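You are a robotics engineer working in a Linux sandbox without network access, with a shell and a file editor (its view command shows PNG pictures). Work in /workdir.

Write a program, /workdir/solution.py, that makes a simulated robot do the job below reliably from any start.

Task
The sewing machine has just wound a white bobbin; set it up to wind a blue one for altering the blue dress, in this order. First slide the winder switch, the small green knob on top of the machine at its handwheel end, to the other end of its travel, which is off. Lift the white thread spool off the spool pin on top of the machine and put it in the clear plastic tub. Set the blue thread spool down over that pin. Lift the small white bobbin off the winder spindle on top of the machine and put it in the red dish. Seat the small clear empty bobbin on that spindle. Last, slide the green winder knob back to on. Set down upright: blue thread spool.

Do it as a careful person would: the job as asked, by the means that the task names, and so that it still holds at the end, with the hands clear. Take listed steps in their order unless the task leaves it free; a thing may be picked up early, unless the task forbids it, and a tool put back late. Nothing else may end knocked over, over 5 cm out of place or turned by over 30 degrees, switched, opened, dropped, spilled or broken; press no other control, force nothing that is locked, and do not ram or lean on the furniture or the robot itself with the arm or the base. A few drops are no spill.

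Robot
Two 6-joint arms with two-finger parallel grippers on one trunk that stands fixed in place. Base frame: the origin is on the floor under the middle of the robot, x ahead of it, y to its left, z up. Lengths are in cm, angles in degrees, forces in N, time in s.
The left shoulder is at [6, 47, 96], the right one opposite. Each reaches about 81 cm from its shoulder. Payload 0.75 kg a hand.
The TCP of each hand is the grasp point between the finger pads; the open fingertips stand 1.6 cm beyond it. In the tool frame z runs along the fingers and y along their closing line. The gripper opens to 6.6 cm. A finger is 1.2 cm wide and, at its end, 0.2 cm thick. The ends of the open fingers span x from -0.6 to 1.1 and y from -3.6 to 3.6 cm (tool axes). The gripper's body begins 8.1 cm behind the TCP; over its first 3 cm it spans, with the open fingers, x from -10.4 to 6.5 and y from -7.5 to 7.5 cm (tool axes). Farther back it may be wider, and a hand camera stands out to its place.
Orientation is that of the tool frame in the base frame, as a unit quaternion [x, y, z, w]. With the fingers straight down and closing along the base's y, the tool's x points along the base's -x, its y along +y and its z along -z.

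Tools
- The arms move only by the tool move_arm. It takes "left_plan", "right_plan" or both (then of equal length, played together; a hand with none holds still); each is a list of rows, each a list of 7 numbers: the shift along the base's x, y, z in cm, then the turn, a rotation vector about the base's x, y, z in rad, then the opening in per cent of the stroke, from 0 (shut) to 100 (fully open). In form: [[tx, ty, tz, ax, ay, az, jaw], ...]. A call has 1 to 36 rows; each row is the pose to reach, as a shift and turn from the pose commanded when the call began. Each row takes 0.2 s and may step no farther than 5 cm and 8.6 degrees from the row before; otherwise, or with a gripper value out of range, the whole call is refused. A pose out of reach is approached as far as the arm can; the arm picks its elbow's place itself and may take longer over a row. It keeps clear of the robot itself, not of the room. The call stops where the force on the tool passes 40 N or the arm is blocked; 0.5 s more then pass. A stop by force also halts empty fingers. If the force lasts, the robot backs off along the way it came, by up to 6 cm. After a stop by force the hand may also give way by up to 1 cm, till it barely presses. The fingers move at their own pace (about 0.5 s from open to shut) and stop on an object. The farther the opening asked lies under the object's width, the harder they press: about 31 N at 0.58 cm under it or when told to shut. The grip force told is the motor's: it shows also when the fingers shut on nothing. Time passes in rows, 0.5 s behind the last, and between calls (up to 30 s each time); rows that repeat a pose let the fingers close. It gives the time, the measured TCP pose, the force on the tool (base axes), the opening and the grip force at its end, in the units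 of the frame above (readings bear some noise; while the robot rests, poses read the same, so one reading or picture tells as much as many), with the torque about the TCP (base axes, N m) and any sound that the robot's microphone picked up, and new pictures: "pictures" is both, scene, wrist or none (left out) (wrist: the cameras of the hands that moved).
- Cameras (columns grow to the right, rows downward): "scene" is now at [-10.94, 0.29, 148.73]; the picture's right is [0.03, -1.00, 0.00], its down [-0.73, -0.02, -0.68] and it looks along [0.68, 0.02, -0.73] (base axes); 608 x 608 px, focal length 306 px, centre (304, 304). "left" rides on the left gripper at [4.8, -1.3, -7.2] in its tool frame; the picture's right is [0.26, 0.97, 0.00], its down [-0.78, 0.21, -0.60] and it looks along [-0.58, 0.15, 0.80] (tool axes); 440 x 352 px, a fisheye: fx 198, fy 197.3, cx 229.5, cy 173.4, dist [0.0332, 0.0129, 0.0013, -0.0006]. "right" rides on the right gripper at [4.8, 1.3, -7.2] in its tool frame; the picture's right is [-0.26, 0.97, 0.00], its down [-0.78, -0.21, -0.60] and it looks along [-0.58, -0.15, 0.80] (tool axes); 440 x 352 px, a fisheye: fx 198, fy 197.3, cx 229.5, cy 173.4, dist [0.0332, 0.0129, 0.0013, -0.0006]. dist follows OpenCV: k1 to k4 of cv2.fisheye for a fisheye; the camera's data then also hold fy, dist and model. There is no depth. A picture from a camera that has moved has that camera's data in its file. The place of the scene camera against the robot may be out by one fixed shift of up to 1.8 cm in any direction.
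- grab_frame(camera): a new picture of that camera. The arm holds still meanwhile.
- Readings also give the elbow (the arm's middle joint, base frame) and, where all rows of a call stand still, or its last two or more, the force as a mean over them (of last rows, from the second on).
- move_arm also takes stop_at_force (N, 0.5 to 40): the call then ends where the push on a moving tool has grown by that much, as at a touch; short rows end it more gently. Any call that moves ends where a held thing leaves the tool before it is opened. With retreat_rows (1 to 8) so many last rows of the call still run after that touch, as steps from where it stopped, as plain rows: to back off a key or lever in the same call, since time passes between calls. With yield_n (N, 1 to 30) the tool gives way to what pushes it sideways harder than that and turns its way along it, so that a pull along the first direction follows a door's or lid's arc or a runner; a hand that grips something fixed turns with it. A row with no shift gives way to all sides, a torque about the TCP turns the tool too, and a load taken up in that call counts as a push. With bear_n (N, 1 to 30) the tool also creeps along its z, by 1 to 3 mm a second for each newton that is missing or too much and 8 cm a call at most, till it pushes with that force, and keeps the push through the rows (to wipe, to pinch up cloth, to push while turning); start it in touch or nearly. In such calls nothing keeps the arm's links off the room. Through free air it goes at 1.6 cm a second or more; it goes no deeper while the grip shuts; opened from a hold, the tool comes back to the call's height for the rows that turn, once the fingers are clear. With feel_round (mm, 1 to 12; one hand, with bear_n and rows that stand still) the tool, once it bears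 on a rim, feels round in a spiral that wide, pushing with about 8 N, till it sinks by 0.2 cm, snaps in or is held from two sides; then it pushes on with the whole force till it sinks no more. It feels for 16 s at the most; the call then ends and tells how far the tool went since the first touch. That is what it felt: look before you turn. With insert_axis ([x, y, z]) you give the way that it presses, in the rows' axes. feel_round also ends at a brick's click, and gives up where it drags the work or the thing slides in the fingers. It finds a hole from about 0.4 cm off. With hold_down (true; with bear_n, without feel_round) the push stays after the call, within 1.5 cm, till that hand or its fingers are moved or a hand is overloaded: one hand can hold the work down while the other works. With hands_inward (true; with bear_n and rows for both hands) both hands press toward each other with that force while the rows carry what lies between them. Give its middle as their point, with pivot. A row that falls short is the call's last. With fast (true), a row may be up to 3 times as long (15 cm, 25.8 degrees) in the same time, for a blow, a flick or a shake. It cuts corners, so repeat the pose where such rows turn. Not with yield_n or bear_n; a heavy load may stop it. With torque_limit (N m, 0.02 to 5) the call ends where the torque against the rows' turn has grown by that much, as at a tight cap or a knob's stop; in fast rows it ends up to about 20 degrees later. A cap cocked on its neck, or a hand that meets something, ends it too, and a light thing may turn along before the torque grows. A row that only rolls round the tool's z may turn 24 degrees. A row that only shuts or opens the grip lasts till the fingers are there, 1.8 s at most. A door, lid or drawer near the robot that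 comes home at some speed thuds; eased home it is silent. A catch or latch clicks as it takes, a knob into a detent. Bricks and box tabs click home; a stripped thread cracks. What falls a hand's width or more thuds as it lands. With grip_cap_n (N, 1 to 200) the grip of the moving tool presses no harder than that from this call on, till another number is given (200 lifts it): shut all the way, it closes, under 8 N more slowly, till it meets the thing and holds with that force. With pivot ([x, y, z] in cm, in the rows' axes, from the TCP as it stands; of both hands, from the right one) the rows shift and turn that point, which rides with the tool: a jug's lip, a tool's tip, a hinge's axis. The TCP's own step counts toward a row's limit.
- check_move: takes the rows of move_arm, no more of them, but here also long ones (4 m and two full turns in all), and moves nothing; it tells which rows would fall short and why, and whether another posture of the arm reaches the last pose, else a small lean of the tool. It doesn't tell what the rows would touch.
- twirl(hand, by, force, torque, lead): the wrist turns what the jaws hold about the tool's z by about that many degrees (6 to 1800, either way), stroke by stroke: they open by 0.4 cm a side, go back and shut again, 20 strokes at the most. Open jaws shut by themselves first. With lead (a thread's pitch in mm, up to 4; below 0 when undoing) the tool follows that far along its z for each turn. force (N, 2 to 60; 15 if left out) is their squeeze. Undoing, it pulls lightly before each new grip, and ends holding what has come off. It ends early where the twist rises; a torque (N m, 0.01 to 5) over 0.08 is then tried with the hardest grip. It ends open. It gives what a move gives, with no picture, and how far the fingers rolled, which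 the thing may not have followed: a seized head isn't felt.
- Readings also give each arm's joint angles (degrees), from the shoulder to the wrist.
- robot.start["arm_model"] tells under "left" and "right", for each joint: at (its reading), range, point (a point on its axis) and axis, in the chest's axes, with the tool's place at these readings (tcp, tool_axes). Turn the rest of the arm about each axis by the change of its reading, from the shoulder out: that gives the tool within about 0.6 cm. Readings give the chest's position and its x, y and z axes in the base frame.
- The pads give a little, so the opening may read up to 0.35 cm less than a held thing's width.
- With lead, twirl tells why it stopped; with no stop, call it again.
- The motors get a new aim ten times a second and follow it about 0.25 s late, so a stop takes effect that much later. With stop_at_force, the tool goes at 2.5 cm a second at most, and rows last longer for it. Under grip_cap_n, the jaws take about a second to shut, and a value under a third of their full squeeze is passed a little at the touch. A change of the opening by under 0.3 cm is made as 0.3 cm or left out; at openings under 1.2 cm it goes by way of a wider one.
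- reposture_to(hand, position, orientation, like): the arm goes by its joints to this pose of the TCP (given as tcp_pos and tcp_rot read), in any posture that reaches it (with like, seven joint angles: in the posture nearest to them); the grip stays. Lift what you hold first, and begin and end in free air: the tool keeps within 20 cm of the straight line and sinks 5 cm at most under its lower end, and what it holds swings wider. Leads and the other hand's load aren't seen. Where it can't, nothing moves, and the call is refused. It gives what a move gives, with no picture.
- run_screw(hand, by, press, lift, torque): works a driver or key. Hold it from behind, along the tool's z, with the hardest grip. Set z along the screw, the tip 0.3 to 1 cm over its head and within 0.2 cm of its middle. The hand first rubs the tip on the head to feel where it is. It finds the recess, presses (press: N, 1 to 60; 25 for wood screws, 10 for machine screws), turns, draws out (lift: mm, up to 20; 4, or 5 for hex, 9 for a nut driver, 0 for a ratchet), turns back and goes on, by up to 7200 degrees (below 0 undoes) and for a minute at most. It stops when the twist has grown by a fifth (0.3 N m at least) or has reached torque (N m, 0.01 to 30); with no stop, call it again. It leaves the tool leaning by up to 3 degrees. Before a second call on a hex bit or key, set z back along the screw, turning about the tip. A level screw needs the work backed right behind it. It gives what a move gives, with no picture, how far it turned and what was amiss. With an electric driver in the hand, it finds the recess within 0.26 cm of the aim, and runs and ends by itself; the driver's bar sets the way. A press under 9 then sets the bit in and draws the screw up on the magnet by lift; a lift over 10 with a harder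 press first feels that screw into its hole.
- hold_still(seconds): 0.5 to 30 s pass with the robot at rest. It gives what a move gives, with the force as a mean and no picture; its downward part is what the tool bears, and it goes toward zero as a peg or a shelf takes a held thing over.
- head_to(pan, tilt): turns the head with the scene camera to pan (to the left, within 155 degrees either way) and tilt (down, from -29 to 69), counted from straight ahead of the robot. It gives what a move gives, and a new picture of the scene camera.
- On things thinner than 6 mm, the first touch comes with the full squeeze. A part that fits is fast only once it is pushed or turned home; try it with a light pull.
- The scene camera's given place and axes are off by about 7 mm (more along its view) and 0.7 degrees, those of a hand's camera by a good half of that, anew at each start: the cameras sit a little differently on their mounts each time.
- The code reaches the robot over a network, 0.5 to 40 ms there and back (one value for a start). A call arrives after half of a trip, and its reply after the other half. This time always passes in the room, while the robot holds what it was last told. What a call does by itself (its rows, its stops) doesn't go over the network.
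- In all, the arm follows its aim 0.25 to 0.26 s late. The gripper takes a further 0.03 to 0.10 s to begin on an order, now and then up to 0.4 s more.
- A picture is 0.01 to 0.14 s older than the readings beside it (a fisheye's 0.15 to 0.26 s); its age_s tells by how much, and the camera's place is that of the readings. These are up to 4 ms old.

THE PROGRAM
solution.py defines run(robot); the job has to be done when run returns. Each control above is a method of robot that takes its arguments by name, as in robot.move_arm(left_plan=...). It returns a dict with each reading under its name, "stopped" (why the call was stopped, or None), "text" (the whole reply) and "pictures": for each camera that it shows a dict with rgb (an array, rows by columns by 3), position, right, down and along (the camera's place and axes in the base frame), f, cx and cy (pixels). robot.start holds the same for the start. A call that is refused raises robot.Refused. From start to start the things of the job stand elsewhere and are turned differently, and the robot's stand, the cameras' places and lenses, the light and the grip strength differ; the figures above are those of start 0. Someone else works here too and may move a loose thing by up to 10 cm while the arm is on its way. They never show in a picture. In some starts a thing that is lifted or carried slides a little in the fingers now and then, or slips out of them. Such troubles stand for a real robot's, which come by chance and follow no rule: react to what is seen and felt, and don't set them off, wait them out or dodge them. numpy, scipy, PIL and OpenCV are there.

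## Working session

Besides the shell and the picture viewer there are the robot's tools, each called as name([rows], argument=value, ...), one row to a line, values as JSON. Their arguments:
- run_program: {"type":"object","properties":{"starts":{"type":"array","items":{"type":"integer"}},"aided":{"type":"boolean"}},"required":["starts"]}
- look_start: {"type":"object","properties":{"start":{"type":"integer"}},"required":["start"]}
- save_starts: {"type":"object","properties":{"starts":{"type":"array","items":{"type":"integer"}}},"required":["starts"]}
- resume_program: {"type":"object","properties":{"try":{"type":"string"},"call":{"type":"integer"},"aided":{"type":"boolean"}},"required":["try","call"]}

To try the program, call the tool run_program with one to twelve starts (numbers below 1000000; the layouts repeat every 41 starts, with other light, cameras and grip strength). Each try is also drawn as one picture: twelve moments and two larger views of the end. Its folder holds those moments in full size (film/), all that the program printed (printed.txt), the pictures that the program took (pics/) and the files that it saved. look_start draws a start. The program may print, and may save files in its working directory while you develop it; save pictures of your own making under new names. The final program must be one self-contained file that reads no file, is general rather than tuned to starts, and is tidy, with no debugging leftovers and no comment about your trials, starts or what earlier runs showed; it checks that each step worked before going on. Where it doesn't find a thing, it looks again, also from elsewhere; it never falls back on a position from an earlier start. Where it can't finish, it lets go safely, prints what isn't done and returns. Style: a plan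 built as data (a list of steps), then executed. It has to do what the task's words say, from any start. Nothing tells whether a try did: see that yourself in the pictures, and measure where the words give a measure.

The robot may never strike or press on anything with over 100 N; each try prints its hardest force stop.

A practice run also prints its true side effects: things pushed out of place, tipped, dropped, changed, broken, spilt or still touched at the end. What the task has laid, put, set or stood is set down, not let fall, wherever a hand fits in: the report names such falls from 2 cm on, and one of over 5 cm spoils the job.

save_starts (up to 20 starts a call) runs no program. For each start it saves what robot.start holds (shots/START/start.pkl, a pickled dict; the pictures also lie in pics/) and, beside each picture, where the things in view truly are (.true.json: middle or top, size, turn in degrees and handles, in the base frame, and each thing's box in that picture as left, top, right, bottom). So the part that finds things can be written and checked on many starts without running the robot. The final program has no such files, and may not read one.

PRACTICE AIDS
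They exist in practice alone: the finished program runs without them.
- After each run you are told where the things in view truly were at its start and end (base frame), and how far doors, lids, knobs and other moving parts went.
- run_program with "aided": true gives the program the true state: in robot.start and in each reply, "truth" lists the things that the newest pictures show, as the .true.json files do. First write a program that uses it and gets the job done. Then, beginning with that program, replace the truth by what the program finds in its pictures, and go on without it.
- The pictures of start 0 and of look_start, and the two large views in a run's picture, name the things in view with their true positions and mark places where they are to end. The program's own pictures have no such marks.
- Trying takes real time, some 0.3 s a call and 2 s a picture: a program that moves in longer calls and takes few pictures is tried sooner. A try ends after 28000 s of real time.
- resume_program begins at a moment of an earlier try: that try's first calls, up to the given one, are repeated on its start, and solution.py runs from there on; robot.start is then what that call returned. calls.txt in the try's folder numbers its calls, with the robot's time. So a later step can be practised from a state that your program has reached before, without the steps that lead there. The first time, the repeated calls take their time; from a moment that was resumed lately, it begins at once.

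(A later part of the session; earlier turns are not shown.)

```bash
cd /workdir; sed -n 1,520p solution.py
```

```text
"""Sets the sewing machine up to wind a blue bobbin.

Things are found by fitting their outlines to the pictures.  All places are kept in the
machine's frame: the origin is on the table under the winder spindle, x points to the
machine's back, y to its needle end and z up.  Lengths are in cm; poses are 4x4 matrices.
"""
from collections import namedtuple
from contextlib import suppress
from copy import copy
from functools import lru_cache, partial
from itertools import product

import cv2
import numpy as np
from numpy.linalg import inv, norm
from scipy.ndimage import gaussian_filter1d
from scipy.spatial import ConvexHull
from scipy.spatial.transform import Rotation

DEG = np.pi / 180
UP = np.array([0.0, 0.0, 1.0])


class Trouble(Exception):
    """A step did not work out; it may be tried again."""


class Dropped(Trouble):
    """A held thing has left the fingers."""


class Lost(Trouble):
    """A thing was sought from all sides in vain."""


# ---------------------------------------------------------------- geometry

def about_y(angle):
    c, s = np.cos(angle), np.sin(angle)
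    return np.array([[c, 0, s], [0, 1, 0], [-s, 0, c]])


def about_z(angle):
    c, s = np.cos(angle), np.sin(angle)
    return np.array([[c, -s, 0], [s, c, 0], [0, 0, 1]])


def pose(place=(0, 0, 0), turn=np.eye(3)):
    out = np.eye(4)
    out[:3, :3], out[:3, 3] = turn, place
    return out


def carried(frame, points):
    return np.asarray(points) @ frame[:3, :3].T + frame[:3, 3]


def rotvec(turn):
    return Rotation.from_matrix(turn[:3, :3]).as_rotvec()


def screw(twist):
    """The pose (or poses) that a twist of turn and shift leads to."""
    twist = np.asarray(twist, float)
    spin, shift = twist[..., :3], twist[..., 3:]
    angle = norm(spin, axis=-1, keepdims=True) + 1e-6
    side = np.cross(spin, shift)
    out = np.zeros(twist.shape[:-1] + (4, 4))
    out[..., :3, :3] = Rotation.from_rotvec(spin).as_matrix()
    out[..., :3, 3] = (shift + side * 2 * (np.sin(angle / 2) / angle) ** 2
                       + np.cross(spin, side) * (angle - np.sin(angle)) / angle ** 3)
    out[..., 3, 3] = 1
    return out


def unscrew(frame):
    spin, place = rotvec(frame), frame[:3, 3]
    side = np.cross(spin, place)
    return np.r_[spin, place - side / 2 + np.cross(spin, side) / (12 - spin @ spin / 5)]


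def doubt(turn, shift, about=(0, 0, 0)):
    """Covariance of a twist from its spreads in degrees and cm, each one number or three."""
    lever = np.eye(6)
    lever[3:, :3] = np.cross(np.eye(3), about)
    return lever @ np.diag(np.r_[np.ones(3) * turn * DEG, np.ones(3) * shift] ** 2 + 1e-10) @ lever.T


def raised(frame, height):
    return pose(UP * height) @ frame


def backed(tool, distance):
    """A tool pose drawn back along the fingers and a little upward."""
    return pose(distance * (0.3 * UP - 0.85 * tool[:3, 2])) @ tool


def pointing(heading, tilt):
    """Tool axes with the fingers tilted from straight down toward a heading (degrees)."""
    return about_z(heading * DEG) @ about_y((180 - tilt) * DEG)


# ---------------------------------------------------------------- shapes

class Part:
    """A convex piece of one colour.  The colour None marks a piece that only hides others."""

    def __init__(self, colour, points):
        self.colour, self.points = colour, np.asarray(points, float)
        hull = ConvexHull(self.points)
        planes = hull.equations
        face, corner = np.nonzero(hull.neighbors > np.arange(len(planes))[:, None])
        other = hull.neighbors[face, corner]
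        sharp = (planes[face, :3] * planes[other, :3]).sum(1) < 1 - 1e-7
        face, corner, other = face[sharp], corner[sharp], other[sharp]
        self.ends = hull.simplices[face, (corner + 1) % 3], hull.simplices[face, (corner + 2) % 3]
        self.sides = planes[face], planes[other]
        self.planes = planes[np.unique(planes.round(5), axis=0, return_index=True)[1]]
        self.middle = self.points.mean(0)
        self.size = norm(self.points - self.middle, axis=1).max()

    def depth(self, eye, rays):
        """How far each ray goes before it meets the piece."""
        out = np.full(len(rays), np.inf)
        away = self.middle - eye
        near = away @ away - (rays @ away) ** 2 < self.size ** 2
        slope = rays[near] @ self.planes[:, :3].T + 1e-12
        reach = -(self.planes @ np.r_[eye, 1]) / slope
        enter = np.where(slope < 0, reach, -np.inf).max(1)
        leave = np.where(slope > 0, reach, np.inf).min(1)
        out[near] = np.where((0 < enter) & (enter < leave), enter, np.inf)
        return out

    def outline(self, eye, spacing):
        """Points of the silhouette, `spacing` rad apart, and their outward normals."""
        rim = (self.sides[0] @ np.r_[eye, 1] > 0) != (self.sides[1] @ np.r_[eye, 1] > 0)
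        if not rim.any():
            return np.zeros((0, 3)), np.zeros((0, 3))
        a, b = (self.points[end[rim]] - eye for end in self.ends)
        normal = np.cross(a, b)
        span = np.arctan2(norm(normal, axis=1), (a * b).sum(1)) + 1e-12
        normal *= (-np.sign(normal @ (self.middle - eye)) / (norm(normal, axis=1) + 1e-12))[:, None]
        run = np.r_[0, np.cumsum(span)]
        count = max(int(run[-1] / spacing), 12)
        at = (np.arange(count) + 0.5) * run[-1] / count
        edge = np.searchsorted(run, at) - 1
        share = ((at - run[edge]) / span[edge])[:, None]
        weight_a = (1 - share) * norm(b[edge], axis=1, keepdims=True)
        weight_b = share * norm(a[edge], axis=1, keepdims=True)
        return eye + (a[edge] * weight_a + b[edge] * weight_b) / (weight_a + weight_b), normal[edge]


def block(x, y, z, rounding=0.02):
    arc = np.linspace(0, np.pi / 2, 5)
    corner = np.array([[np.cos(a) * np.cos(b), np.sin(a) * np.cos(b), np.sin(b)]
                       for a in arc for b in arc[:-1]] + [UP])
    limits = np.array([x, y, z], float)
    half = np.ptp(limits, axis=1) / 2
    rounding = np.minimum(rounding, half - 1e-3)
    signs = np.array(list(product((-1, 1), repeat=3)))
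    return (limits.mean(1) + signs[:, None] * (half - rounding + rounding * corner)).reshape(-1, 3)


def drum(centre, axis, *rings, sides=32):
    """A body of revolution about one of the axes, from rings of (level, radius)."""
    angle = np.arange(sides) * 2 * np.pi / sides
    points = np.vstack([np.c_[np.full(sides, level), radius * np.cos(angle), radius * np.sin(angle)]
                        for level, radius in rings])
    return np.roll(points, axis, axis=1) + centre


def rod(colour, radius, low, high, at=(0, 0)):
    return Part(colour, drum((*at[:2], 0), 2, (low, radius), (high, radius)))


MACHINE_TOP = 28.14
Peg = namedtuple('Peg', 'seat tip')
PIN = Peg(np.array([2.0, 8.5, 28.3]), 33.5)
SPINDLE = Peg(np.array([0.0, 0.0, 28.4]), 30.1)
SWITCH = {'on': np.array([0.0, -2.72, 28.18]), 'off': np.array([-1.4, -2.72, 28.18])}

MACHINE = [
    Part('cream', block((-7.89, 8.79), (-6.04, 36.19), (0, 5.5), 1.12)),
    Part('cream', block((-7.93, 8.57), (-6, 36), (5.3, 7.33))),
    Part('cream', block((-6.21, 7.05), (-6.04, 6.35), (5, 26.93), 1.39)),
    Part('cream', block((-4.97, 5.78), (-5.5, 26.48), (19.13, MACHINE_TOP), 1.71)),
    Part('green', block((-4.44, 5.3), (18.45, 26.62), (14.13, 22), 1.13)),
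    Part('green', block((-4.5, 5.35), (25, 27.28), (13.93, 27.59), 1.42)),
    Part('green', block((-6.24, -6.2), (-4.76, 5.21), (8.9, 25.37), 0.05)),
    Part('green', block((-7.2, -5.12), (7.08, 9.68), (20.38, 21.18), 0.3)),
    Part('green', drum((0.5, 0, 22.8), 1, (-8.41, 3.26), (-8.3, 3.5), (-8.06, 3.61),
                       (-7.81, 3.61), (-7.57, 3.5), (-7.46, 3.26))),
    Part('red', block((-3.92, -1.95), (-7.14, -6.12), (9.59, 10.97), 0.27)),
    *(Part('cream', drum((0, 0.2, z), 0, (-7.23, 2.04), (-6.5, 2.04))) for z in (14.5, 22.1)),
    *(Part(None, drum((0, 0.2, z), 0, (-8.2, 1.8), (-7.2, 1.8))) for z in (14.5, 22.1)),
    rod('red', 1.87, 28.12, 28.25, PIN.seat),
    rod('metal', 0.25, 28.25, 33.42, PIN.seat),
    rod(None, 1.05, MACHINE_TOP, 28.4, SPINDLE.seat),
    rod('metal', 0.25, 28.4, 29.95, SPINDLE.seat),
]
HOUSING = MACHINE[:10]
KNOB = [Part('green', block((-0.8, 0.8), (-0.59, 0.59), (0, 1.35), 0.23))]
TUB = [Part('pale', np.vstack([block((-6.48, 6.48), (-4.48, 4.48), (4.9, 5), (1.1, 1.1, 0.02)),
                               block((-6, 6), (-4, 4), (0, 0.1), (1.1, 1.1, 0.02))]))]
DISH = [Part('red', drum((0, 0, 0), 2, (0, 3.32), (0.6, 3.6), (1.3, 3.88), (2, 4.01), (2.6, 4.01), (3, 3.78))
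             * (1.248, 1, 1))]


def capped(radius, height, bore):
    """The top face of a spool or bobbin, with its hole."""
    return [rod('lit', radius, height - 0.005, height), rod('dark', bore, height, height + 0.005)]


WHITE_SPOOL = [rod('pale', 1.38, 0, 4.195), *capped(1.45, 4.2, 0.37)]
BLUE_SPOOL = [rod('pale', 1.44, 0, 0.3), rod('blue', 1.397, 0.3, 3.9), rod('pale', 1.44, 3.9, 4.195),
              *capped(1.44, 4.2, 0.37)]
WHITE_BOBBIN = [rod('pale', 1.025, 0, 1.165), *capped(1.025, 1.17, 0.29)]
CLEAR_BOBBIN = [rod('pale', 1.018, 0, 0.07), rod('pale', 0.45, 0.07, 1.07), rod('pale', 1.018, 1.07, 1.138),
                *capped(1.018, 1.143, 0.285)]

FINGER = np.array([(0.71, 0.02, 1.68), (-0.26, 0.02, 1.67), (0.71, 0.25, 1.68), (-0.26, 0.25, 1.67),
                   (1.72, 0.58, -3.7), (1.72, 2.45, -3.4), (-2.73, 0.69, -5.21), (-2.73, 2.5, -5.21),
                   (1.5, 0.75, -5.5), (1.5, 2.5, -5.5)])
KNUCKLE = drum((1.63, 0, -4.9), 1, (0.75, 0.98), (2.67, 0.98), sides=16)
FINGER_ROOT = np.array(list(product((-1.99, 1.77), (0.78, 2.73), (-5.4, -7.5))))


@lru_cache(maxsize=None)
def fingers(width):
    """Both fingers in the tool frame at an opening."""
    return [Part('dark', (points + (0, width / 2, 0)) * (1, side, 1))
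            for side in (-1, 1) for points in (FINGER, KNUCKLE, FINGER_ROOT)]


# ---------------------------------------------------------------- pictures

# How a colour stands out from its neighbours in (brightness, greenness, blueness); the first that applies counts.
CUES = {'blue': (0, 0, 1), 'green': (0, 1, 0), 'red': (0, -0.7, 0), 'dark': (-1, 0, 0),
        'metal': (-1.3, 0, 0), 'cream': (1, 0, 0)}

Outline = namedtuple('Outline', 'points normals cues owners')
Fit = namedtuple('Fit', 'pose cov share count')


def cue(inside, outside):
    """The change to expect across a border; zero stands for any change at all."""
    for colour, mix in CUES.items():
        if colour in (inside, outside):
            return np.array(mix) * (1 if colour == inside else -1)
    return np.array({('lit', 'pale'): (1, 0, 0), ('pale', 'lit'): (-1, 0, 0)}.get((inside, outside), (0, 0, 0)))


def contrast(change, cues):
    return np.where(cues.any(-1), (change * cues).sum(-1), norm(change, axis=-1))


def sample(image, pixels):
    pixels = pixels.astype(np.float32)
    return cv2.remap(image, pixels[..., 0], pixels[..., 1], cv2.INTER_LINEAR, borderMode=cv2.BORDER_REPLICATE)


class View:
    """One picture.  Poses given to it and by it are in the camera's frame."""

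    def __init__(self, picture):
        self.lens = picture
        self.camera = pose(picture['position'], np.c_[picture['right'], picture['down'], picture['along']])
        self.fisheye = picture.get('model') == 'fisheye'
        self.pixel = 1 / picture['f']
        self.rgb = picture['rgb'].astype(np.float32)
        red, green, blue = np.moveaxis(np.log(cv2.GaussianBlur(self.rgb, (0, 0), 0.7) + 12), 2, 0)
        self.tones = np.dstack([red + green / 1.5, (green - red) / 0.22, (blue - red) / 0.4])
        self.blurred = {}
        self.clear = np.zeros(red.shape, np.uint8)
        self.clear[2:-2, 2:-2] = 1
        if self.fisheye:
            rows, columns = np.indices(red.shape)
            self.clear[np.hypot(columns - picture['cx'], rows - picture['cy']) > 222] = 0
            self.clear[318:] = 0

    def project(self, points):
        lens, x, y, z = self.lens, points[..., 0], points[..., 1], points[..., 2]
        if self.fisheye:
            off = np.hypot(x, y) + 1e-9
            angle = np.arctan2(off, z)
            scale = angle * np.polyval(np.r_[lens['dist'][::-1], 1], angle * angle) / off
        else:
            scale = 1 / np.maximum(z, 1e-3)
        return np.stack([lens['cx'] + lens['f'] * scale * x,
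                         lens['cy'] + lens.get('fy', lens['f']) * scale * y], -1)

    def shows(self, pixels):
        index = np.clip(pixels + 0.5, 0, np.array(self.clear.shape[::-1]) - 1).astype(int)
        return self.clear[index[..., 1], index[..., 0]] > 0

    def cover(self, parts, frame, margin):
        """Leaves out the pixels of these parts, and `margin` more around them."""
        mask = np.zeros_like(self.clear)
        for part in parts:
            points, _ = part.outline(inv(frame)[:3, 3], 3 * self.pixel)
            if len(points):
                pixels = np.clip(self.project(carried(frame, points)), -2000, 2000)
                pixels = pixels[np.argsort(np.arctan2(*(pixels - pixels.mean(0)).T))]
                cv2.fillPoly(mask, [pixels.round().astype(np.int32)], 1)
        disc = cv2.getStructuringElement(cv2.MORPH_ELLIPSE, (2 * margin + 1,) * 2)
        self.clear = self.clear & (1 - cv2.dilate(mask, disc))

    def outline(self, parts, frame, backdrop, spacing, others=()):
        """The borders between colours that these parts show; `others` are (parts, frame) that may hide them."""
        eye = inv(frame)[:3, 3]
        drawn = [(*part.outline(eye, spacing * self.pixel * (0.5 if part.size < 2.7 else 1)), index)
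                 for index, part in enumerate(parts) if part.colour]
        points, normals = (np.vstack([piece[k] for piece in drawn]) for k in (0, 1))
        owners = np.concatenate([np.full(len(piece[0]), piece[2]) for piece in drawn])
        sight = (points - eye) / norm(points - eye, axis=1, keepdims=True)

        colours = np.array([part.colour or '' for part in parts] + [''] * sum(len(hiding) for hiding, _ in others))

        def met(offset):
            """The part and the colour seen so many pixels outside each point; '' where something hides it."""
            rays = sight + normals * offset * self.pixel
            rays /= norm(rays, axis=1, keepdims=True)
            depths = [part.depth(eye, rays) for part in parts]
            for hiding, where in others:
                into = inv(where) @ frame
                depths += [part.depth(carried(into, eye), rays @ into[:3, :3].T) for part in hiding]
            first, depth = np.argmin(depths, 0), np.min(depths, 0)
            colour = np.where((colours[first] == '') & (depth > norm(points - eye, axis=1)), 'other', colours[first])
            return first, np.where(np.isinf(depth), backdrop, colour)

        own = colours[owners]
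        inside, beside, beyond = met(-1.2)[1], met(0.1)[1], met(1.5)[1]
        keep = (met(-0.1)[0] == owners) & (inside == own) & (beside == beyond) & (beside != own) & (beside != '')
        keep &= (own != 'lit') | ~np.isin(beside, ('other', 'cream'))
        cues = np.array([cue(a, b) for a, b in zip(own[keep], beside[keep])]).reshape(-1, 3)
        return Outline(points[keep], normals[keep], cues, owners[keep])

    def trace(self, outline, frame):
        """The outline's pixels, and the picture's unit vectors across it."""
        points, normals = carried(frame, outline.points), outline.normals @ frame[:3, :3].T
        pixels = self.project(points)
        along = self.project(points + 1e-3 * np.cross(normals, points)) - pixels
        across = along[:, ::-1] * (-1, 1) / norm(along, axis=1, keepdims=True)
        outward = self.project(points + 1e-2 * normals) - pixels
        return pixels, across * np.sign((across * outward).sum(1))[:, None]

    def slopes(self, outline, frame, pixels, across):
        """How far each point moves across the outline for each part of a twist."""
        moved = [self.project(carried(frame @ screw(1e-4 * unit), outline.points)) for unit in np.eye(6)]
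        return ((np.array(moved) - pixels) * across).sum(2).T / 1e-4

    def marks(self, outline, frames, across, blur):
        """For each pose and point, how well the picture bears the outline out (NaN where it can't be seen)."""
        if blur not in self.blurred:
            self.blurred[blur] = cv2.GaussianBlur(self.tones, (0, 0), 0.5 * blur)
        pixels = self.project(outline.points @ np.swapaxes(frames[:, :3, :3], 1, 2) + frames[:, None, :3, 3])
        inner, outer = pixels - across * blur, pixels + across * blur
        change = sample(self.blurred[blur], inner) - sample(self.blurred[blur], outer)
        seen = self.shows(inner) & self.shows(outer)
        return np.where(seen, np.clip(contrast(change, outline.cues), -0.5, 1), np.nan)

    def edges(self, pixels, across, cues, reach):
        """For each point, the offset of the best edge within reach and its strength (0 for none)."""
        steps = np.arange(-reach - 3, reach + 3.1, 0.5)
        line = pixels[:, None] + across[:, None] * steps[:, None]
        along = (across[:, ::-1] * (-1, 1))[:, None]
        tones, rgb = (sum(sample(image, line + k * along) for k in (-1, 0, 1)) / 3 for image in (self.tones, self.rgb))
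        at = np.arange(6, len(steps) - 6)
        step = contrast(tones[:, at - 3] - tones[:, at + 3], cues[:, None])
        hue = rgb[:, at + 4] - rgb[:, at - 4]
        hue /= norm(hue, axis=2, keepdims=True) + 1e-6
        gradient = gaussian_filter1d(rgb, 1.2, axis=1, order=1)
        before, here, after = ((gradient[:, at + k] * hue).sum(2) for k in (-1, 0, 1))
        seen = self.shows(line)
        peak = (here >= before) & (here > after) & (here > 0) & (step > 0.2) & seen[:, at - 4] & seen[:, at + 4]
        strength = np.where(peak, np.minimum(step, 1), 0)
        best = (strength * np.exp(-(steps[at] / reach) ** 2)).argmax(1)
        pick = np.arange(len(pixels)), best
        nudge = 0.25 * (before - after)[pick] / np.minimum((before - 2 * here + after)[pick], -1e-6)
        return steps[at][best] + np.clip(nudge, -0.3, 0.3), strength[pick]

    def seek(self, outline, frame, cov):
        """The twist, within the doubt `cov`, that lays the outline best on the picture; coarse to fine."""
        pixels, across = self.trace(outline, frame)
        root = np.linalg.cholesky(cov)
        seen = self.shows(pixels)
        if seen.sum() < 5:
            return np.zeros(6)
        spread = np.sqrt(((self.slopes(outline, frame, pixels, across)[seen] @ root) ** 2).sum(1).mean())
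        dice, kept, scale = np.random.default_rng(0), np.zeros((1, 6)), 1.3
        while spread * scale > 1.5:
            count = int(np.clip(150 * spread * scale, 500, 4000))
            tries = np.vstack([kept, kept[np.arange(count) % len(kept)] + scale * dice.normal(size=(count, 6))])
            blur = int(np.clip(spread * scale / 3, 2, 6))
            marks = self.marks(outline, frame @ screw(tries @ root.T), across, blur)
            score = np.nan_to_num(marks, nan=0.15).mean(1) - 0.002 * (tries ** 2).sum(1)
            kept, scale = tries[np.argsort(-score)[:10]], scale * 0.45
        return root @ kept[0]

    def fit(self, parts, guess, cov, backdrop='any', others=()):
        """The pose near `guess` at which the parts' outline lies on the picture's edges."""
        frame = guess @ screw(self.seek(self.outline(parts, guess, backdrop, 6, others), guess, cov))
        return self.refine(parts, guess, cov, frame, backdrop, others)

    def refine(self, parts, guess, cov, frame, backdrop='any', others=()):
        """The fit that the edges nearest to the outline at `frame` lead to."""
        stiffness = inv(cov)
        for reach in (5, 3, 2, 2):
            outline = self.outline(parts, frame, backdrop, 3, others)
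            pixels, across = self.trace(outline, frame)
            seen = self.shows(pixels - 2 * across) & self.shows(pixels + 2 * across)
            if seen.sum() < 8:
                return Fit(guess, cov, 0.0, 0)
            slopes = self.slopes(outline, frame, pixels, across)[seen]
            offset, strength = self.edges(pixels[seen], across[seen], outline.cues[seen], reach)
            strayed, twist = unscrew(inv(guess) @ frame), np.zeros(6)
            for width in np.maximum(reach * 0.6 ** np.arange(1, 8), 0.6):
                weight = strength / (1 + ((offset - slopes @ twist) / width) ** 2) ** 2
                known = stiffness + slopes.T @ (slopes * weight[:, None])
                twist = np.linalg.solve(known, slopes.T @ (weight * offset) - stiffness @ strayed)
            frame = guess @ screw(strayed + twist)
        agreed = (np.abs(offset - slopes @ twist) < 1.2) & (strength > 0)
        return Fit(frame, inv(known), agreed.mean(), len(agreed))

    def scan(self, parts, ground, area, yaws, step, blur, backdrop, stance=np.eye(4)):
        """The likeliest poses on the plane z = 0 of `ground`, within an area of (x limits, y limits)."""
        cell = np.arange(-7.5, 8) * step
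        shifts = np.array([pose((x, y, 0)) for x, y in product(cell, cell)])
        found = []
        for x, y in product(*(np.arange(low + 8 * step, high + 8 * step, 16 * step) for low, high in area)):
            diagonal = carried(ground, shifts[::17, :3, 3] + (x, y, 0))
            if np.ptp(area, axis=1).min() <= 0 or not self.shows(self.project(diagonal)).any():
                continue
            for yaw in yaws:
                spot = pose((x, y, 0), about_z(yaw * DEG)) @ stance
                outline = self.outline(parts, ground @ spot, backdrop, 3 * blur)
                if len(outline.points) < 8:
                    continue
                marks = self.marks(outline, ground @ shifts @ spot, self.trace(outline, ground @ spot)[1], blur)
                marks = np.nan_to_num(marks, nan=0.1)
                weight = np.bincount(outline.owners)[outline.owners] ** -0.5
                score = marks @ weight / weight.sum()
                found.append((score.max(), shifts[score.argmax()] @ spot))
        return [frame for _, frame in sorted(found, key=lambda entry: -entry[0])]


# ---------------------------------------------------------------- arms

UPPER_ARM, FOREARM, HAND, STROKE, REACH = np.array([5.955, 0, 30]), 30.0, 19.974, 6.6, 81
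SHOULDERS = {'left': (6, 47, 96), 'right': (6, -47, 96)}
EASY_JOINTS = np.array([(-150, 150), (-85, 68), (25, 170), (-165, 165), (12, 122), (-168, 168)]) * DEG
EASY_MARGINS = np.array([10, 10, 28, 20, 18, 15]) * DEG
LINK_WEIGHTS = np.array([7.8, 7.8, 8.8])


def chain(joints):
    """From the shoulder: the tool pose, the elbow, the wrist, and gravity's torque on each joint (N m)."""
    waist = about_z(joints[0])
    upper = waist @ about_y(joints[1])
    fore = upper @ about_y(joints[2])
    rolled = fore @ about_z(joints[3])
    tool = rolled @ about_y(joints[4]) @ about_z(joints[5])
    elbow = upper @ UPPER_ARM
    wrist = elbow + FOREARM * fore[:, 2]
    centres = np.array([elbow / 2, (elbow + wrist) / 2, wrist + tool @ (-1.5, 0, 8)])
    axes = np.array([UP, waist[:, 1], waist[:, 1], fore[:, 2], rolled[:, 1], tool[:, 2]])
    shoulder, forearm, hand = (LINK_WEIGHTS[k:] @ (centres[k:] - joint) for k, joint in enumerate((0, elbow, wrist)))
    moments = np.array([shoulder, shoulder, forearm, hand, hand, hand]) / 100
    torques = axes[:, 1] * moments[:, 0] - axes[:, 0] * moments[:, 1]
    return pose(wrist + HAND * tool[:, 2], tool), elbow, wrist, torques


def unchain(tool):
    """The joint angles for a tool pose seen from the shoulder; out of reach, those of the stretched arm."""
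    wrist = tool[:3, 3] - HAND * tool[:3, 2]
    upper, crook = norm(UPPER_ARM), np.arctan2(UPPER_ARM[0], UPPER_ARM[2])
    bend = np.arccos(np.clip((wrist @ wrist - upper ** 2 - FOREARM ** 2) / (2 * upper * FOREARM), -1, 1))
    waist = np.arctan2(wrist[1], wrist[0])
    shoulder = (np.arctan2(norm(wrist[:2]), wrist[2]) - crook
                - np.arctan2(FOREARM * np.sin(bend), upper + FOREARM * np.cos(bend)))
    rest = (about_z(waist) @ about_y(shoulder + bend + crook)).T @ tool[:3, :3]
    return np.array([waist, shoulder, bend + crook, np.arctan2(rest[1, 2], rest[0, 2]),
                     np.arccos(np.clip(rest[2, 2], -1, 1)), np.arctan2(rest[2, 1], -rest[2, 0])])


@lru_cache(maxsize=None)
def hand_points(width):
    """Points on the hand's surface in the tool frame."""
    tips = FINGER[[0, 1, 2, 3, 2, 3]]
    roots = FINGER[[4, 6, 5, 7, 9, 7]]
    finger = np.vstack([tips + (roots - tips) * share for share in np.linspace(0, 1, 7)] + [KNUCKLE[::3]])
    body = [*product((-3.2, 0, 3.2), np.linspace(-7.5, 7.5, 9), (-7.3, -11.5)),
            *product((4.2, 6.5), (-2.4, 0, 2.4), (-6.6, -8.8, -11)),
            *product((-10.6, -8, -5.5), (-2.4, 0, 2.4), (-8.1, -13))]
    return np.vstack([(finger + (0, width / 2, 0)) * (1, side, 1) for side in (-1, 1)] + [body])


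def find_path(start, goal, clear):
    """Stops on a way between two postures that is clear all along, found by growing a tree from each."""
    def open_between(a, b):
        return all(clear(joints) for joints in np.linspace(a, b, 3 + int(np.abs(b - a).max() / (2 * DEG)))[1:])

    def nearest(tree, joints):
        return min(tree, key=lambda branch: norm(branch[-1] - joints))

    if open_between(start, goal):
        return [goal]
    trees, dice = ([[start]], [[goal]]), np.random.default_rng(0)
    for turn in range(500):
        spread = np.array([10, 20, 25, 20, 20, 20]) * DEG
        aim = np.clip(start + (goal - start) * dice.random() + spread * dice.normal(size=6), *EASY_JOINTS.T)
        branch = nearest(trees[turn % 2], aim)
        tip = branch[-1] + (aim - branch[-1]) * min(1, dice.uniform(5, 30) * DEG / norm(aim - branch[-1]))
        if not open_between(branch[-1], tip):
            continue
        trees[turn % 2].append(branch + [tip])
        other = nearest(trees[1 - turn % 2], tip)
        if open_between(tip, other[-1]):
            path = (branch + [tip] + other[::-1])[::-1 if turn % 2 else 1]
            stops = [0]
```

```bash
cd /workdir; sed -n 520,1040p solution.py
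```

```text
            stops = [0]
            while stops[-1] < len(path) - 1:
                onward = range(len(path) - 1, stops[-1] + 1, -1)
                stops.append(next((k for k in onward if open_between(path[stops[-1]], path[k])), stops[-1] + 1))
            return [path[k] for k in stops[1:]]
    return None


class Lag:
    """Learns how far the joints come to rest from their command, by their load and the way they last moved.

    The state has four gains a joint, then a twist for what is not known of the commanded pose itself.
    """

    def __init__(self):
        gains = [(0, 0, -0.15, 0), (0, 0.1, -0.4, -0.09), (0, 0.2, -0.3, -0.05),
                 (0, -1.7, -0.2, 0), (0, -0.9, -0.2, 0), (0, 0, -0.2, 0)]
        spreads = [(0.05, 0, 0.08, 0), (0.2, 0.04, 0.2, 0.04), (0.2, 0.06, 0.12, 0.03),
                   (0.2, 0.6, 0.08, 0.05), (0.2, 0.4, 0.08, 0.05), (0.2, 0.4, 0.08, 0)]
        self.state = np.r_[np.ravel(gains) * DEG, np.zeros(6)]
        self.cov = np.diag(np.r_[np.ravel(spreads) * DEG, np.zeros(6)] ** 2)
        self.forget(0.2, 0.15)

    def forget(self, turn, shift):
        self.state[24:] = self.cov[24:] = self.cov[:, 24:] = 0
        self.cov[24:, 24:] = doubt(turn, shift)

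    @staticmethod
    def terms(joints, ways):
        tool, _, _, torques = chain(joints)
        moves = [chain(joints + 1e-5 * unit)[0] for unit in np.eye(6)]
        jacobian = np.array([np.r_[rotvec(moved @ inv(tool)), moved[:3, 3] - tool[:3, 3]] for moved in moves]).T / 1e-5
        own = np.c_[np.ones(6), torques, ways, ways * np.abs(torques)]
        return np.c_[(np.eye(6)[:, :, None] * own).reshape(6, 24), np.linalg.pinv(jacobian, 1e-3)]

    def expected(self, joints, ways):
        return self.terms(joints, ways) @ self.state

    def learn(self, joints, ways, lags, travel):
        self.cov[:24, :24] += np.diag(np.tile([1, 0, 0.3, 0], 6)) * DEG ** 2 * (0.0005 + 0.01 * min(norm(travel), 1))
        self.cov[24:, 24:] += doubt(0.01, 0.005)
        terms = self.terms(joints, ways)[ways != 0]
        noise = terms[:, 24:] @ doubt(0.13, 0.045) @ terms[:, 24:].T + np.eye(len(terms)) * (0.06 * DEG) ** 2
        gain = self.cov @ terms.T @ inv(terms @ self.cov @ terms.T + noise)
        self.state = self.state + gain @ (lags[ways != 0] - terms @ self.state)
        self.cov = self.cov - gain @ terms @ self.cov


class Arm:
    """One arm.  It learns from its camera where its hand truly is, and moves that hand in the machine's frame."""

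    # The state: joint offsets, joint give per N m, the machine's x, y, z and yaw, and a leftover twist of the tool.
    OFFSETS, GIVE, STAND, LEFTOVER = slice(0, 6), slice(6, 12), slice(12, 16), slice(16, 22)

    def __init__(self, room, side):
        self.room, self.side = room, side
        self.shoulder = pose(SHOULDERS[side])
        self.state = np.r_[np.zeros(12), room.stand, np.zeros(6)]
        self.cov = np.diag(np.r_[DEG * np.array([0.8, 0.8, 0.8, 3.5, 2, 2, 0, 0.08, 0.12, 0.5, 0.5, 0]),
                                 1.5, 1.5, 0.7, 0.8 * DEG, np.zeros(6)] ** 2)
        self.drift = doubt(0.2, 0.08)
        self.cov[self.LEFTOVER, self.LEFTOVER] = self.drift
        self.lag = Lag()
        self.load = self.mount = self.view = None
        self.read(room.robot.start)
        self.command, self.opening, self.home = self.reading, STROKE, self.joints
        self.last_look, self.awake = self.joints, False

    # -- where the hand is

    def read(self, reply):
        turn = Rotation.from_quat(reply[self.side + '_tcp_rot']).as_matrix()
        self.reading = pose(reply[self.side + '_tcp_pos'], turn)
        self.joints = unchain(inv(self.shoulder) @ self.reading)
        self.width = reply[self.side + '_width']

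    def base(self, state):
        """The shoulder's pose in the machine's frame."""
        return inv(pose(state[self.STAND][:3], about_z(state[self.STAND][3]))) @ self.shoulder

    def distance(self, place):
        """How far a place is from the shoulder, seen from above."""
        return norm(self.base(self.state)[:2, 3] - place[:2])

    def tool_at(self, joints, state):
        true_joints = joints + state[self.OFFSETS] + state[self.GIVE] * chain(joints)[3]
        return self.base(state) @ chain(true_joints)[0] @ screw(state[self.LEFTOVER])

    @property
    def tool(self):
        return self.tool_at(self.joints, self.state)

    def joints_for(self, tool):
        joints = unchain(inv(self.base(self.state)) @ tool @ screw(-self.state[self.LEFTOVER]))
        joints -= self.state[self.OFFSETS]
        return joints - self.state[self.GIVE] * chain(joints)[3]

    def ground(self, state):
        """The machine's pose in the camera's frame."""
        return inv(self.tool_at(self.joints, state) @ self.mount)

    def look(self):
        """Takes a picture, and brings the hand's place and that of its load up to date."""
        picture = self.room.robot.grab_frame(camera=self.side)['pictures'][self.side]
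        view = self.view = View(picture)
        if not self.awake:
            self.find_mount(view)
        view.cover(fingers(round(self.width, 1)), inv(self.mount), 4)
        if self.load:
            self.find_load(view)
            view.cover(self.load.parts, inv(self.mount) @ self.load.pose, 2)
        return self.find_self(view)

    def find_mount(self, view):
        fit = view.fit(fingers(round(self.width, 2)), inv(view.camera) @ self.reading, doubt(0.4, 0.4))
        if fit.share < 0.6:
            raise Trouble(f'the {self.side} camera does not show its fingers clearly')
        self.mount = inv(fit.pose)

    def find_load(self, view):
        """Fits the held thing: where it was, then ever farther from there, and if in doubt from nudged beginnings."""
        thing, guess = self.load, inv(self.mount) @ self.load.pose
        grip = carried(inv(thing.pose), thing.kind.pad)
        slides = [doubt((1, turn, 0), (shift, 0.05, shift), grip) for turn, shift in ((3, 0.15), (10, 0.5), (25, 0.9))]

        def worth(fit):
            return fit.share - 0.08 * norm(unscrew(inv(guess) @ fit.pose))

        fits = [view.refine(thing.parts, guess, slides[0], guess)]
        for cov in slides:
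            fits.append(view.fit(thing.parts, guess, cov))
            if fits[-1].share > 0.75:
                break
        fit = max(fits, key=worth)
        if fit.share < 0.75:
            nudges = screw(np.random.default_rng(0).multivariate_normal(np.zeros(6), 1.7 * slides[0], 10))
            nudged = max((view.refine(thing.parts, guess, cov, fit.pose @ nudge) for nudge in nudges), key=worth)
            fit = nudged if worth(nudged) > worth(fit) + 0.06 else fit
        if fit.share > 0.45:
            thing.pose = self.mount @ fit.pose

    def find_self(self, view):
        kept = np.exp(-norm(self.joints - self.last_look) / 0.8)
        self.last_look = self.joints
        fade = np.ones(len(self.state))
        fade[self.LEFTOVER] = kept
        self.state, self.cov = self.state * fade, self.cov * np.outer(fade, fade)
        self.cov[self.LEFTOVER, self.LEFTOVER] += self.drift * (1.05 - kept ** 2)
        guess = self.ground(self.state)
        slopes = np.array([unscrew(inv(guess) @ self.ground(self.state + 1e-4 * unit)) / 1e-4
                           for unit in np.eye(len(self.state))]).T
        others = [(thing.parts, guess @ thing.pose) for thing in self.room.placed() if thing.on_machine]
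        cov = self.cov.copy()
        for needed in (0.5, 0.6):
            prior = slopes @ cov @ slopes.T
            fit = view.fit(self.room.landmarks(), guess, prior, others=others)
            if fit.count < 40:
                return False
            if fit.share > needed:
                break
            cov[self.LEFTOVER, self.LEFTOVER] += 20 * self.drift
        else:
            return False
        gain = cov @ slopes.T @ inv(prior)
        for _ in range(3):
            self.state = self.state + gain @ unscrew(inv(self.ground(self.state)) @ fit.pose)
        self.cov = cov + gain @ (fit.cov - prior) @ gain.T
        return True

    # -- what it can do

    def gaps(self, joints, width, boxes):
        """The gap between the arm, with its load, and each of the boxes."""
        tool, elbow, wrist, _ = chain(joints + self.state[self.OFFSETS])
        points = hand_points(round(width, 1))
        low = points[:, 2] > -0.7
        if self.load:
            held = carried(self.load.pose, self.load.hull)
            points, low = np.vstack([points, held]), np.r_[low, np.ones(len(held), bool)]
        links = np.vstack([np.linspace(elbow, wrist, 7), np.linspace(wrist, carried(tool, (0, 0, -13)), 3)])
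        gaps = boxes.gaps(carried(self.base(self.state), np.vstack([carried(tool, points), links])))
        gaps[-len(links):] -= 4
        gaps[np.ix_(np.nonzero(low)[0], boxes.bearing)] += 1.5
        return gaps.min(0)

    def ease(self, tools, width, boxes):
        """How well the arm can take all these poses: 1 is with ease, below 0 not at all."""
        postures = np.array([self.joints_for(tool) for tool in tools])
        ease = (np.minimum(postures - EASY_JOINTS[:, 0], EASY_JOINTS[:, 1] - postures) / EASY_MARGINS).min()
        if ease < 0 or np.abs(np.diff(postures, axis=0)).max(initial=0) > 60 * DEG:
            return min(ease, -0.01)
        return min(ease, 1, *((self.gaps(joints, width, boxes).min() - 0.3) / 1.2 for joints in postures))

    def route(self, goal):
        """Postures that lead to the goal.  The farther the hand is from both ends, the wider it keeps of things."""
        width, boxes = max(self.width, self.opening), self.room.boxes()
        ends = [(chain(joints)[0][:3, 3], self.gaps(joints, width, boxes)) for joints in (self.joints, goal)]

        def clear(joints, care):
            place = chain(joints)[0][:3, 3]
            wanted = [gaps - 0.3 + 0.25 * care * norm(place - end) for end, gaps in ends]
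            return (self.gaps(joints, width, boxes) > np.min([care * boxes.margins, *wanted], 0)).all()

        for care in (1, 0.6, 0.3):
            stops = find_path(self.joints, goal, partial(clear, care=care))
            if stops:
                return stops
        raise Trouble(f'the {self.side} arm finds no clear way')

    # -- moving

    def send(self, commands, **options):
        """Plays commanded poses as rows."""
        for first in range(0, len(commands), 36):
            batch = commands[first:first + 36]
            rows = [np.r_[command[:3, 3] - self.command[:3, 3], rotvec(command @ inv(self.command)),
                          100 * self.opening / STROKE].tolist() for command in batch]
            reply = self.room.robot.move_arm(**{self.side + '_plan': rows}, pictures='none', **options)
            self.read(reply)
            self.command = batch[-1]
            if reply['stopped']:
                self.command = self.reading
                self.lag.forget(1, 1)
            if self.load and self.width < 2 * self.load.kind.radius - 0.7:
                thing, self.load = self.load, None
                thing.pose = self.tool @ thing.pose
                thing.lose()
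                raise Dropped(f'the {thing.name} left the fingers')
            if reply['stopped']:
                raise Trouble(f"the {self.side} arm stopped: {reply['stopped']}")

    def follow(self, track, free=True):
        """Leads the joints along a track with their lag made up for, then leaves them held by friction alone."""
        start = anchor = self.joints
        ways, aims = np.zeros(6), []
        for joints in track:
            turned = np.abs(joints - anchor) > 0.04 * DEG
            ways, anchor = np.where(turned, np.sign(joints - anchor), ways), np.where(turned, joints, anchor)
            aims.append(joints - self.lag.expected(joints, ways))
        commands = [self.command]
        for aim in aims + [aims[-1]] + [track[-1] - self.lag.expected(track[-1], np.zeros(6))] * 2:
            last, command = commands[-1], self.shoulder @ chain(aim)[0]
            step = unscrew(inv(last) @ command)
            count = int(max(norm(step[3:]) / 4.5, norm(step[:3]) / (8 * DEG))) + 1
            commands += [last @ screw(step * k / count) for k in range(1, count)] + [command]
        self.send(commands[1:])
        if free:
            self.lag.learn(self.joints, ways, self.joints - aims[-1], track[-1] - start)

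    @staticmethod
    def pacing(rows):
        """Shares of a move, row by row, that start and end softly."""
        share = np.linspace(0, 1, max(int(np.ceil(1.5 * rows)), 2) + 1)[1:]
        return share ** 2 * (3 - 2 * share)

    def travel(self, goal):
        """Goes to a posture by a clear way."""
        track, start = [], self.joints
        for stop in self.route(goal):
            length = norm(chain(stop)[0][:3, 3] - chain(start)[0][:3, 3])
            rows = max(length / 3.5, np.abs(stop - start).max() / (7 * DEG))
            track += [start + (stop - start) * share for share in self.pacing(rows + 1)]
            start = stop
        self.follow(track)

    def slide(self, target, pace=1.2, free=True):
        """Moves the tool straight to a pose, at `pace` cm a row."""
        start = self.tool
        shift, spin = target[:3, 3] - start[:3, 3], rotvec(target @ inv(start))
        self.follow([self.joints_for(pose(start[:3, 3] + shift * share,
                                          Rotation.from_rotvec(spin * share).as_matrix() @ start[:3, :3]))
                     for share in self.pacing(max(norm(shift) / pace, norm(spin) / (4 * DEG)))], free)

    def settle(self, target, across=0.06, upward=0.1):
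        """Moves to a pose, and corrects until the tool is within these distances of it."""
        for _ in range(5):
            miss = self.tool[:3, 3] - target[:3, 3]
            if norm(miss[:2]) < across and abs(miss[2]) < upward and norm(rotvec(target @ inv(self.tool))) < DEG:
                break
            self.slide(target)

    def grip(self, opening, rows=4, **options):
        self.opening = float(np.clip(opening, 0, STROKE))
        self.send([self.command] * rows, **options)


# ---------------------------------------------------------------- the room

# `pad` is the point between the fingers (tool frame) that goes to the thing's axis at `grip` above its foot.
# `tilts` are the angles between the fingers and that axis; beyond `steepest` the camera can't tell how it is held.
Kind = namedtuple('Kind', 'radius height pad grip opening tilts steepest peg')
SPOOL = Kind(1.43, 4.2, np.array([0.25, 0, 0.9]), 3.0, 4.4, range(30, 86, 5), 60, PIN)
BOBBIN = Kind(1.025, 1.15, np.array([0.5, 0, 1.55]), 0.35, 3.6, range(20, 66, 5), 35, SPINDLE)
KNOB_KIND = Kind(0.8, 1.35, np.array([0.4, 0, 1.4]), 0.55, 3.4, range(15, 56, 5), 55, None)

# A level place where things may be: its height, its x and y limits, and how it looks behind them.
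Surface = namedtuple('Surface', 'level area backdrop')
TABLE = Surface(0.0, ((-18, 18), (-46, 92)), 'dark')
BED = Surface(7.33, ((-8, 8), (7, 36)), 'cream')
TOP = Surface(MACHINE_TOP, ((-4.5, 5.5), (-5, 27)), 'cream')

TABLE_HEIGHT = 76.0
RIGHT_OF_MACHINE, LEFT_OF_MACHINE = np.array([-3.0, -19, 0]), np.array([-6.0, 62, 0])


class Thing:
    """A loose thing.  Its pose is that of its foot: in the tool frame while held, and None while not known.

    `hint` is where a search for it begins.  A vessel has no kind, but the height of its `floor`.
    """

    def __init__(self, name, parts, kind=None, peg=None, hint=None, floor=None):
        self.name, self.parts, self.kind, self.peg, self.hint, self.floor = name, parts, kind, peg, hint, floor
        self.pose = pose(peg.seat) if peg else None
        self.hull = np.vstack([part.points[::4] for part in parts])

    @property
    def upright(self):
        return self.pose[2, 2] > 0.7

    @property
    def on_machine(self):
        return self.pose[2, 3] > BED.level - 2

    def lose(self):
        self.hint, self.pose, self.peg = self.pose[:3, 3], None, None

    def shape(self, upright, peg=None):
        """The parts to look for when it stands, lies or sits on a peg."""
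        if upright and not peg:
            return self.parts
        *body, top, hole = self.parts
        if peg:
            return [*body, top, rod('metal', 0.26, top.middle[2], peg.tip - peg.seat[2] - 0.12)]
        return [*body, hole, Part('dark', hole.points - hole.middle - 0.003 * UP)]

    def holds(self, place):
        """Whether a place is well inside this vessel."""
        x, y, z = carried(inv(self.pose), place)
        rim = self.hull[:, 2].max()
        return z < rim + 1.5 and (self.parts[0].planes @ (x, y, rim - 1, 1)).max() < -0.9


class Boxes:
    """Obstacles, each as (pose, low corner, high corner, whether things are stood on it, margin in passing)."""

    def __init__(self, entries):
        frames, lows, highs, bearing, self.margins = (np.array(column) for column in zip(*entries))
        self.into, self.middles, self.halves = inv(frames), (lows + highs) / 2, (highs - lows) / 2
        self.bearing = np.nonzero(bearing)[0]

    def gaps(self, points):
        local = points @ np.swapaxes(self.into[:, :3, :3], 1, 2) + (self.into[:, :3, 3] - self.middles)[:, None]
        out = np.abs(local) - self.halves[:, None]
        return (norm(np.maximum(out, 0), axis=2) + np.minimum(out.max(2), 0)).T


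class Room:
    """What is known of the machine, the things and the arms."""

    def __init__(self, robot):
        self.robot, self.arms = robot, {}
        self.stand = self.machine_in_scene = self.switch = None
        self.things = {thing.name: thing for thing in (
            Thing('tub', TUB, hint=LEFT_OF_MACHINE, floor=0.4),
            Thing('dish', DISH, hint=RIGHT_OF_MACHINE, floor=2.35),
            Thing('white spool', WHITE_SPOOL, SPOOL, PIN),
            Thing('blue spool', BLUE_SPOOL, SPOOL, hint=RIGHT_OF_MACHINE),
            Thing('white bobbin', WHITE_BOBBIN, BOBBIN, SPINDLE),
            Thing('clear bobbin', CLEAR_BOBBIN, BOBBIN, hint=RIGHT_OF_MACHINE))}

    def holder(self, thing):
        return next((arm for arm in self.arms.values() if arm.load is thing), None)

    def placed(self):
        """The things whose place is known and that no hand holds."""
        return [thing for thing in self.things.values() if thing.pose is not None and not self.holder(thing)]

    def surfaces(self):
        floors = [Surface(vessel.floor, np.add.outer(vessel.pose[:2, 3], (-6, 6)), vessel.parts[0].colour)
                  for vessel in self.placed() if vessel.floor]
        return [*floors, TABLE, BED, TOP]

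    def surface_under(self, place):
        vessel = next((thing for thing in self.placed() if thing.floor and thing.holds(place)), None)
        if vessel:
            return Surface(vessel.floor, None, vessel.parts[0].colour)
        for surface in (TOP, BED):
            low, high = np.transpose(surface.area)
            if place[2] > surface.level - 1 and ((low < place[:2]) & (place[:2] < high)).all():
                return surface
        return TABLE

    def landmarks(self):
        if self.switch:
            return MACHINE + [Part('green', KNOB[0].points + SWITCH[self.switch])]
        return MACHINE + [Part(None, np.vstack([KNOB[0].points + end for end in SWITCH.values()]))]

    def boxes(self, things=(), spots=()):
        """The obstacles, without these things and without what stands on the machine at these spots."""
        here, base = np.eye(4), inv(pose(self.stand[:3], about_z(self.stand[3])))
        table, wall = ((-18, -47, -5), (60, 130, 0)), ((-100, -70, -80), (100, -49, 100))
        trunk = (-40, -57, 0), (14, 57, 91.5)
        entries = [(here, *table, True, 8), (here, *wall, False, 3.5), (base, *trunk, False, 3.5)]
        for part in self.landmarks():
            low, high = part.points.min(0), part.points.max(0)
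            if low[2] < 28 or all(norm(part.middle[:2] - spot[:2]) > 0.8 for spot in spots):
                bearing = any(abs(high[2] - surface.level) < 0.6 for surface in (TOP, BED))
                entries.append((here, low, high, bearing, 3.5))
        for thing in self.placed():
            low, high = thing.hull.min(0), thing.hull.max(0)
            if thing.name == 'tub':
                for axis, side in product((0, 1), (-1, 1)):
                    wall = np.array([low, high])
                    wall[:, axis] = np.sort(side * (high[axis] - np.array([0, 0.3])))
                    entries.append((thing.pose, *wall, False, 3.5))
            elif thing not in things:
                entries.append((thing.pose, low, high - UP * (0.5 if thing.floor else 0), bool(thing.floor), 3.5))
        return Boxes(entries)


# ---------------------------------------------------------------- choosing poses

HEADINGS = range(-120, 161, 10)


def rank(arm, options, width, boxes):
    """The merit and the result of the best of some (dislike, tool poses, result)."""
    best = -np.inf, None
    for dislike, tools, result in sorted(options, key=lambda option: option[0]):
        if 1 - dislike <= best[0]:
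            break
        ease = arm.ease(tools, width, boxes)
        if ease >= 0 and ease - dislike > best[0]:
            best = ease - dislike, result
    return best


def choose(arm, options, width, spots=()):
    result = rank(arm, options, width, arm.room.boxes(spots=spots))[1]
    if result is None:
        raise Trouble(f'the {arm.side} hand has no room there')
    return result


def ablest(room, rate):
    """The merit and the result of the better `rate(arm)`, and that arm."""
    return max(((*rate(arm), arm) for arm in room.arms.values()), key=lambda plan: plan[0])


def twist(arm, tool):
    """How many degrees a tool pose is turned to the left of the way from the shoulder to it."""
    away, across = tool[:3, 3] - arm.base(arm.state)[:3, 3], tool[:3, 1]
    return np.arctan2(-away[:2] @ across[:2], away[0] * across[1] - away[1] * across[0]) / DEG


def nearest_arm(room, place):
    return min(room.arms.values(), key=lambda arm: arm.distance(place))


def rest(arm):
    """Takes an arm back to where it began."""
    if norm(arm.joints - arm.home) > 0.1:
        arm.travel(arm.home)


def use(arm):
    """Takes the other arm out of the way.  Before its first job, an arm finds its camera's mount and the machine."""
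    for other in arm.room.arms.values():
        if other is not arm:
            rest(other)
    if arm.awake:
        return
    arm.grip(STROKE, rows=1)
    for nearer, place, (turn, tilt) in product((0, 10, 20), FIRST_LOOKS[arm.side], ((10, 42), (-15, 50))):
        back = (arm.base(arm.state)[:3, 3] - place) * (1, 1, 0)
        tools = {(heading, lean): pose(place + nearer * back / norm(back), pointing(heading, lean))
                 for heading, lean in product(HEADINGS, (35, 42, 50, 58))}
        options = [(abs(twist(arm, tool) - turn) / 100 + abs(lean - tilt) / 50, [tool], tool)
                   for (_, lean), tool in tools.items()]
        with suppress(Trouble):
            arm.travel(arm.joints_for(choose(arm, options, STROKE)))
            arm.awake = arm.look()
        if arm.awake:
            return
    raise Trouble(f'the {arm.side} hand does not see the machine')


# ---------------------------------------------------------------- finding things

FIRST_LOOKS = {'right': ((-7, -10, 37), (-9, -17, 36), (-12, -4, 38)),
               'left': ((-8, 22, 37), (-11, 27, 37), (-14, 30, 37))}
LOOKOUTS = np.array([*product((-11, 4), (-34, -16, 46, 64, 80), [0]), *product([-13], (-2, 14, 30), [0]),
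                     (-3, 20, BED.level), (0, 2, TOP.level), (0, 18, TOP.level)])
EYE, GAZE = np.array([4.8, 0, -7.2]), np.array([-0.15, 0, 0.99])


def scene_views(room):
    """Scene pictures: the first as the head stands, further ones from other angles."""
    yield View(room.robot.grab_frame(camera='scene')['pictures']['scene'])
    for pan, tilt in ((-20, 45), (-50, 45), (20, 45), (0, 35)):
        yield View(room.robot.head_to(pan=pan, tilt=tilt)['pictures']['scene'])


def find_machine(room):
    for view in scene_views(room):
        ground = inv(view.camera) @ pose((0, 0, TABLE_HEIGHT))
        likely = view.scan(MACHINE, ground, ((18, 76), (-100, 100)), range(-70, 71, 10), 1.8, 5, 'any')
        fits = [view.fit(MACHINE, ground @ spot, doubt((0.7, 0.7, 5), (1.5, 1.5, 1))) for spot in likely[:8]]
        fit = max((fit for fit in fits if fit.count > 100), key=lambda fit: fit.share, default=None)
        if fit and fit.share > 0.42:
            machine = room.machine_in_scene = view.camera @ fit.pose
            room.stand = np.r_[machine[:2, 3], TABLE_HEIGHT, rotvec(machine)[2]]
            room.arms = {side: Arm(room, side) for side in SHOULDERS}
            return
    raise Trouble('the sewing machine is not to be seen')


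def in_sight(eye, place):
    """Whether the machine leaves the view of a place free."""
    ray = (place - eye)[None] / norm(place - eye)
```

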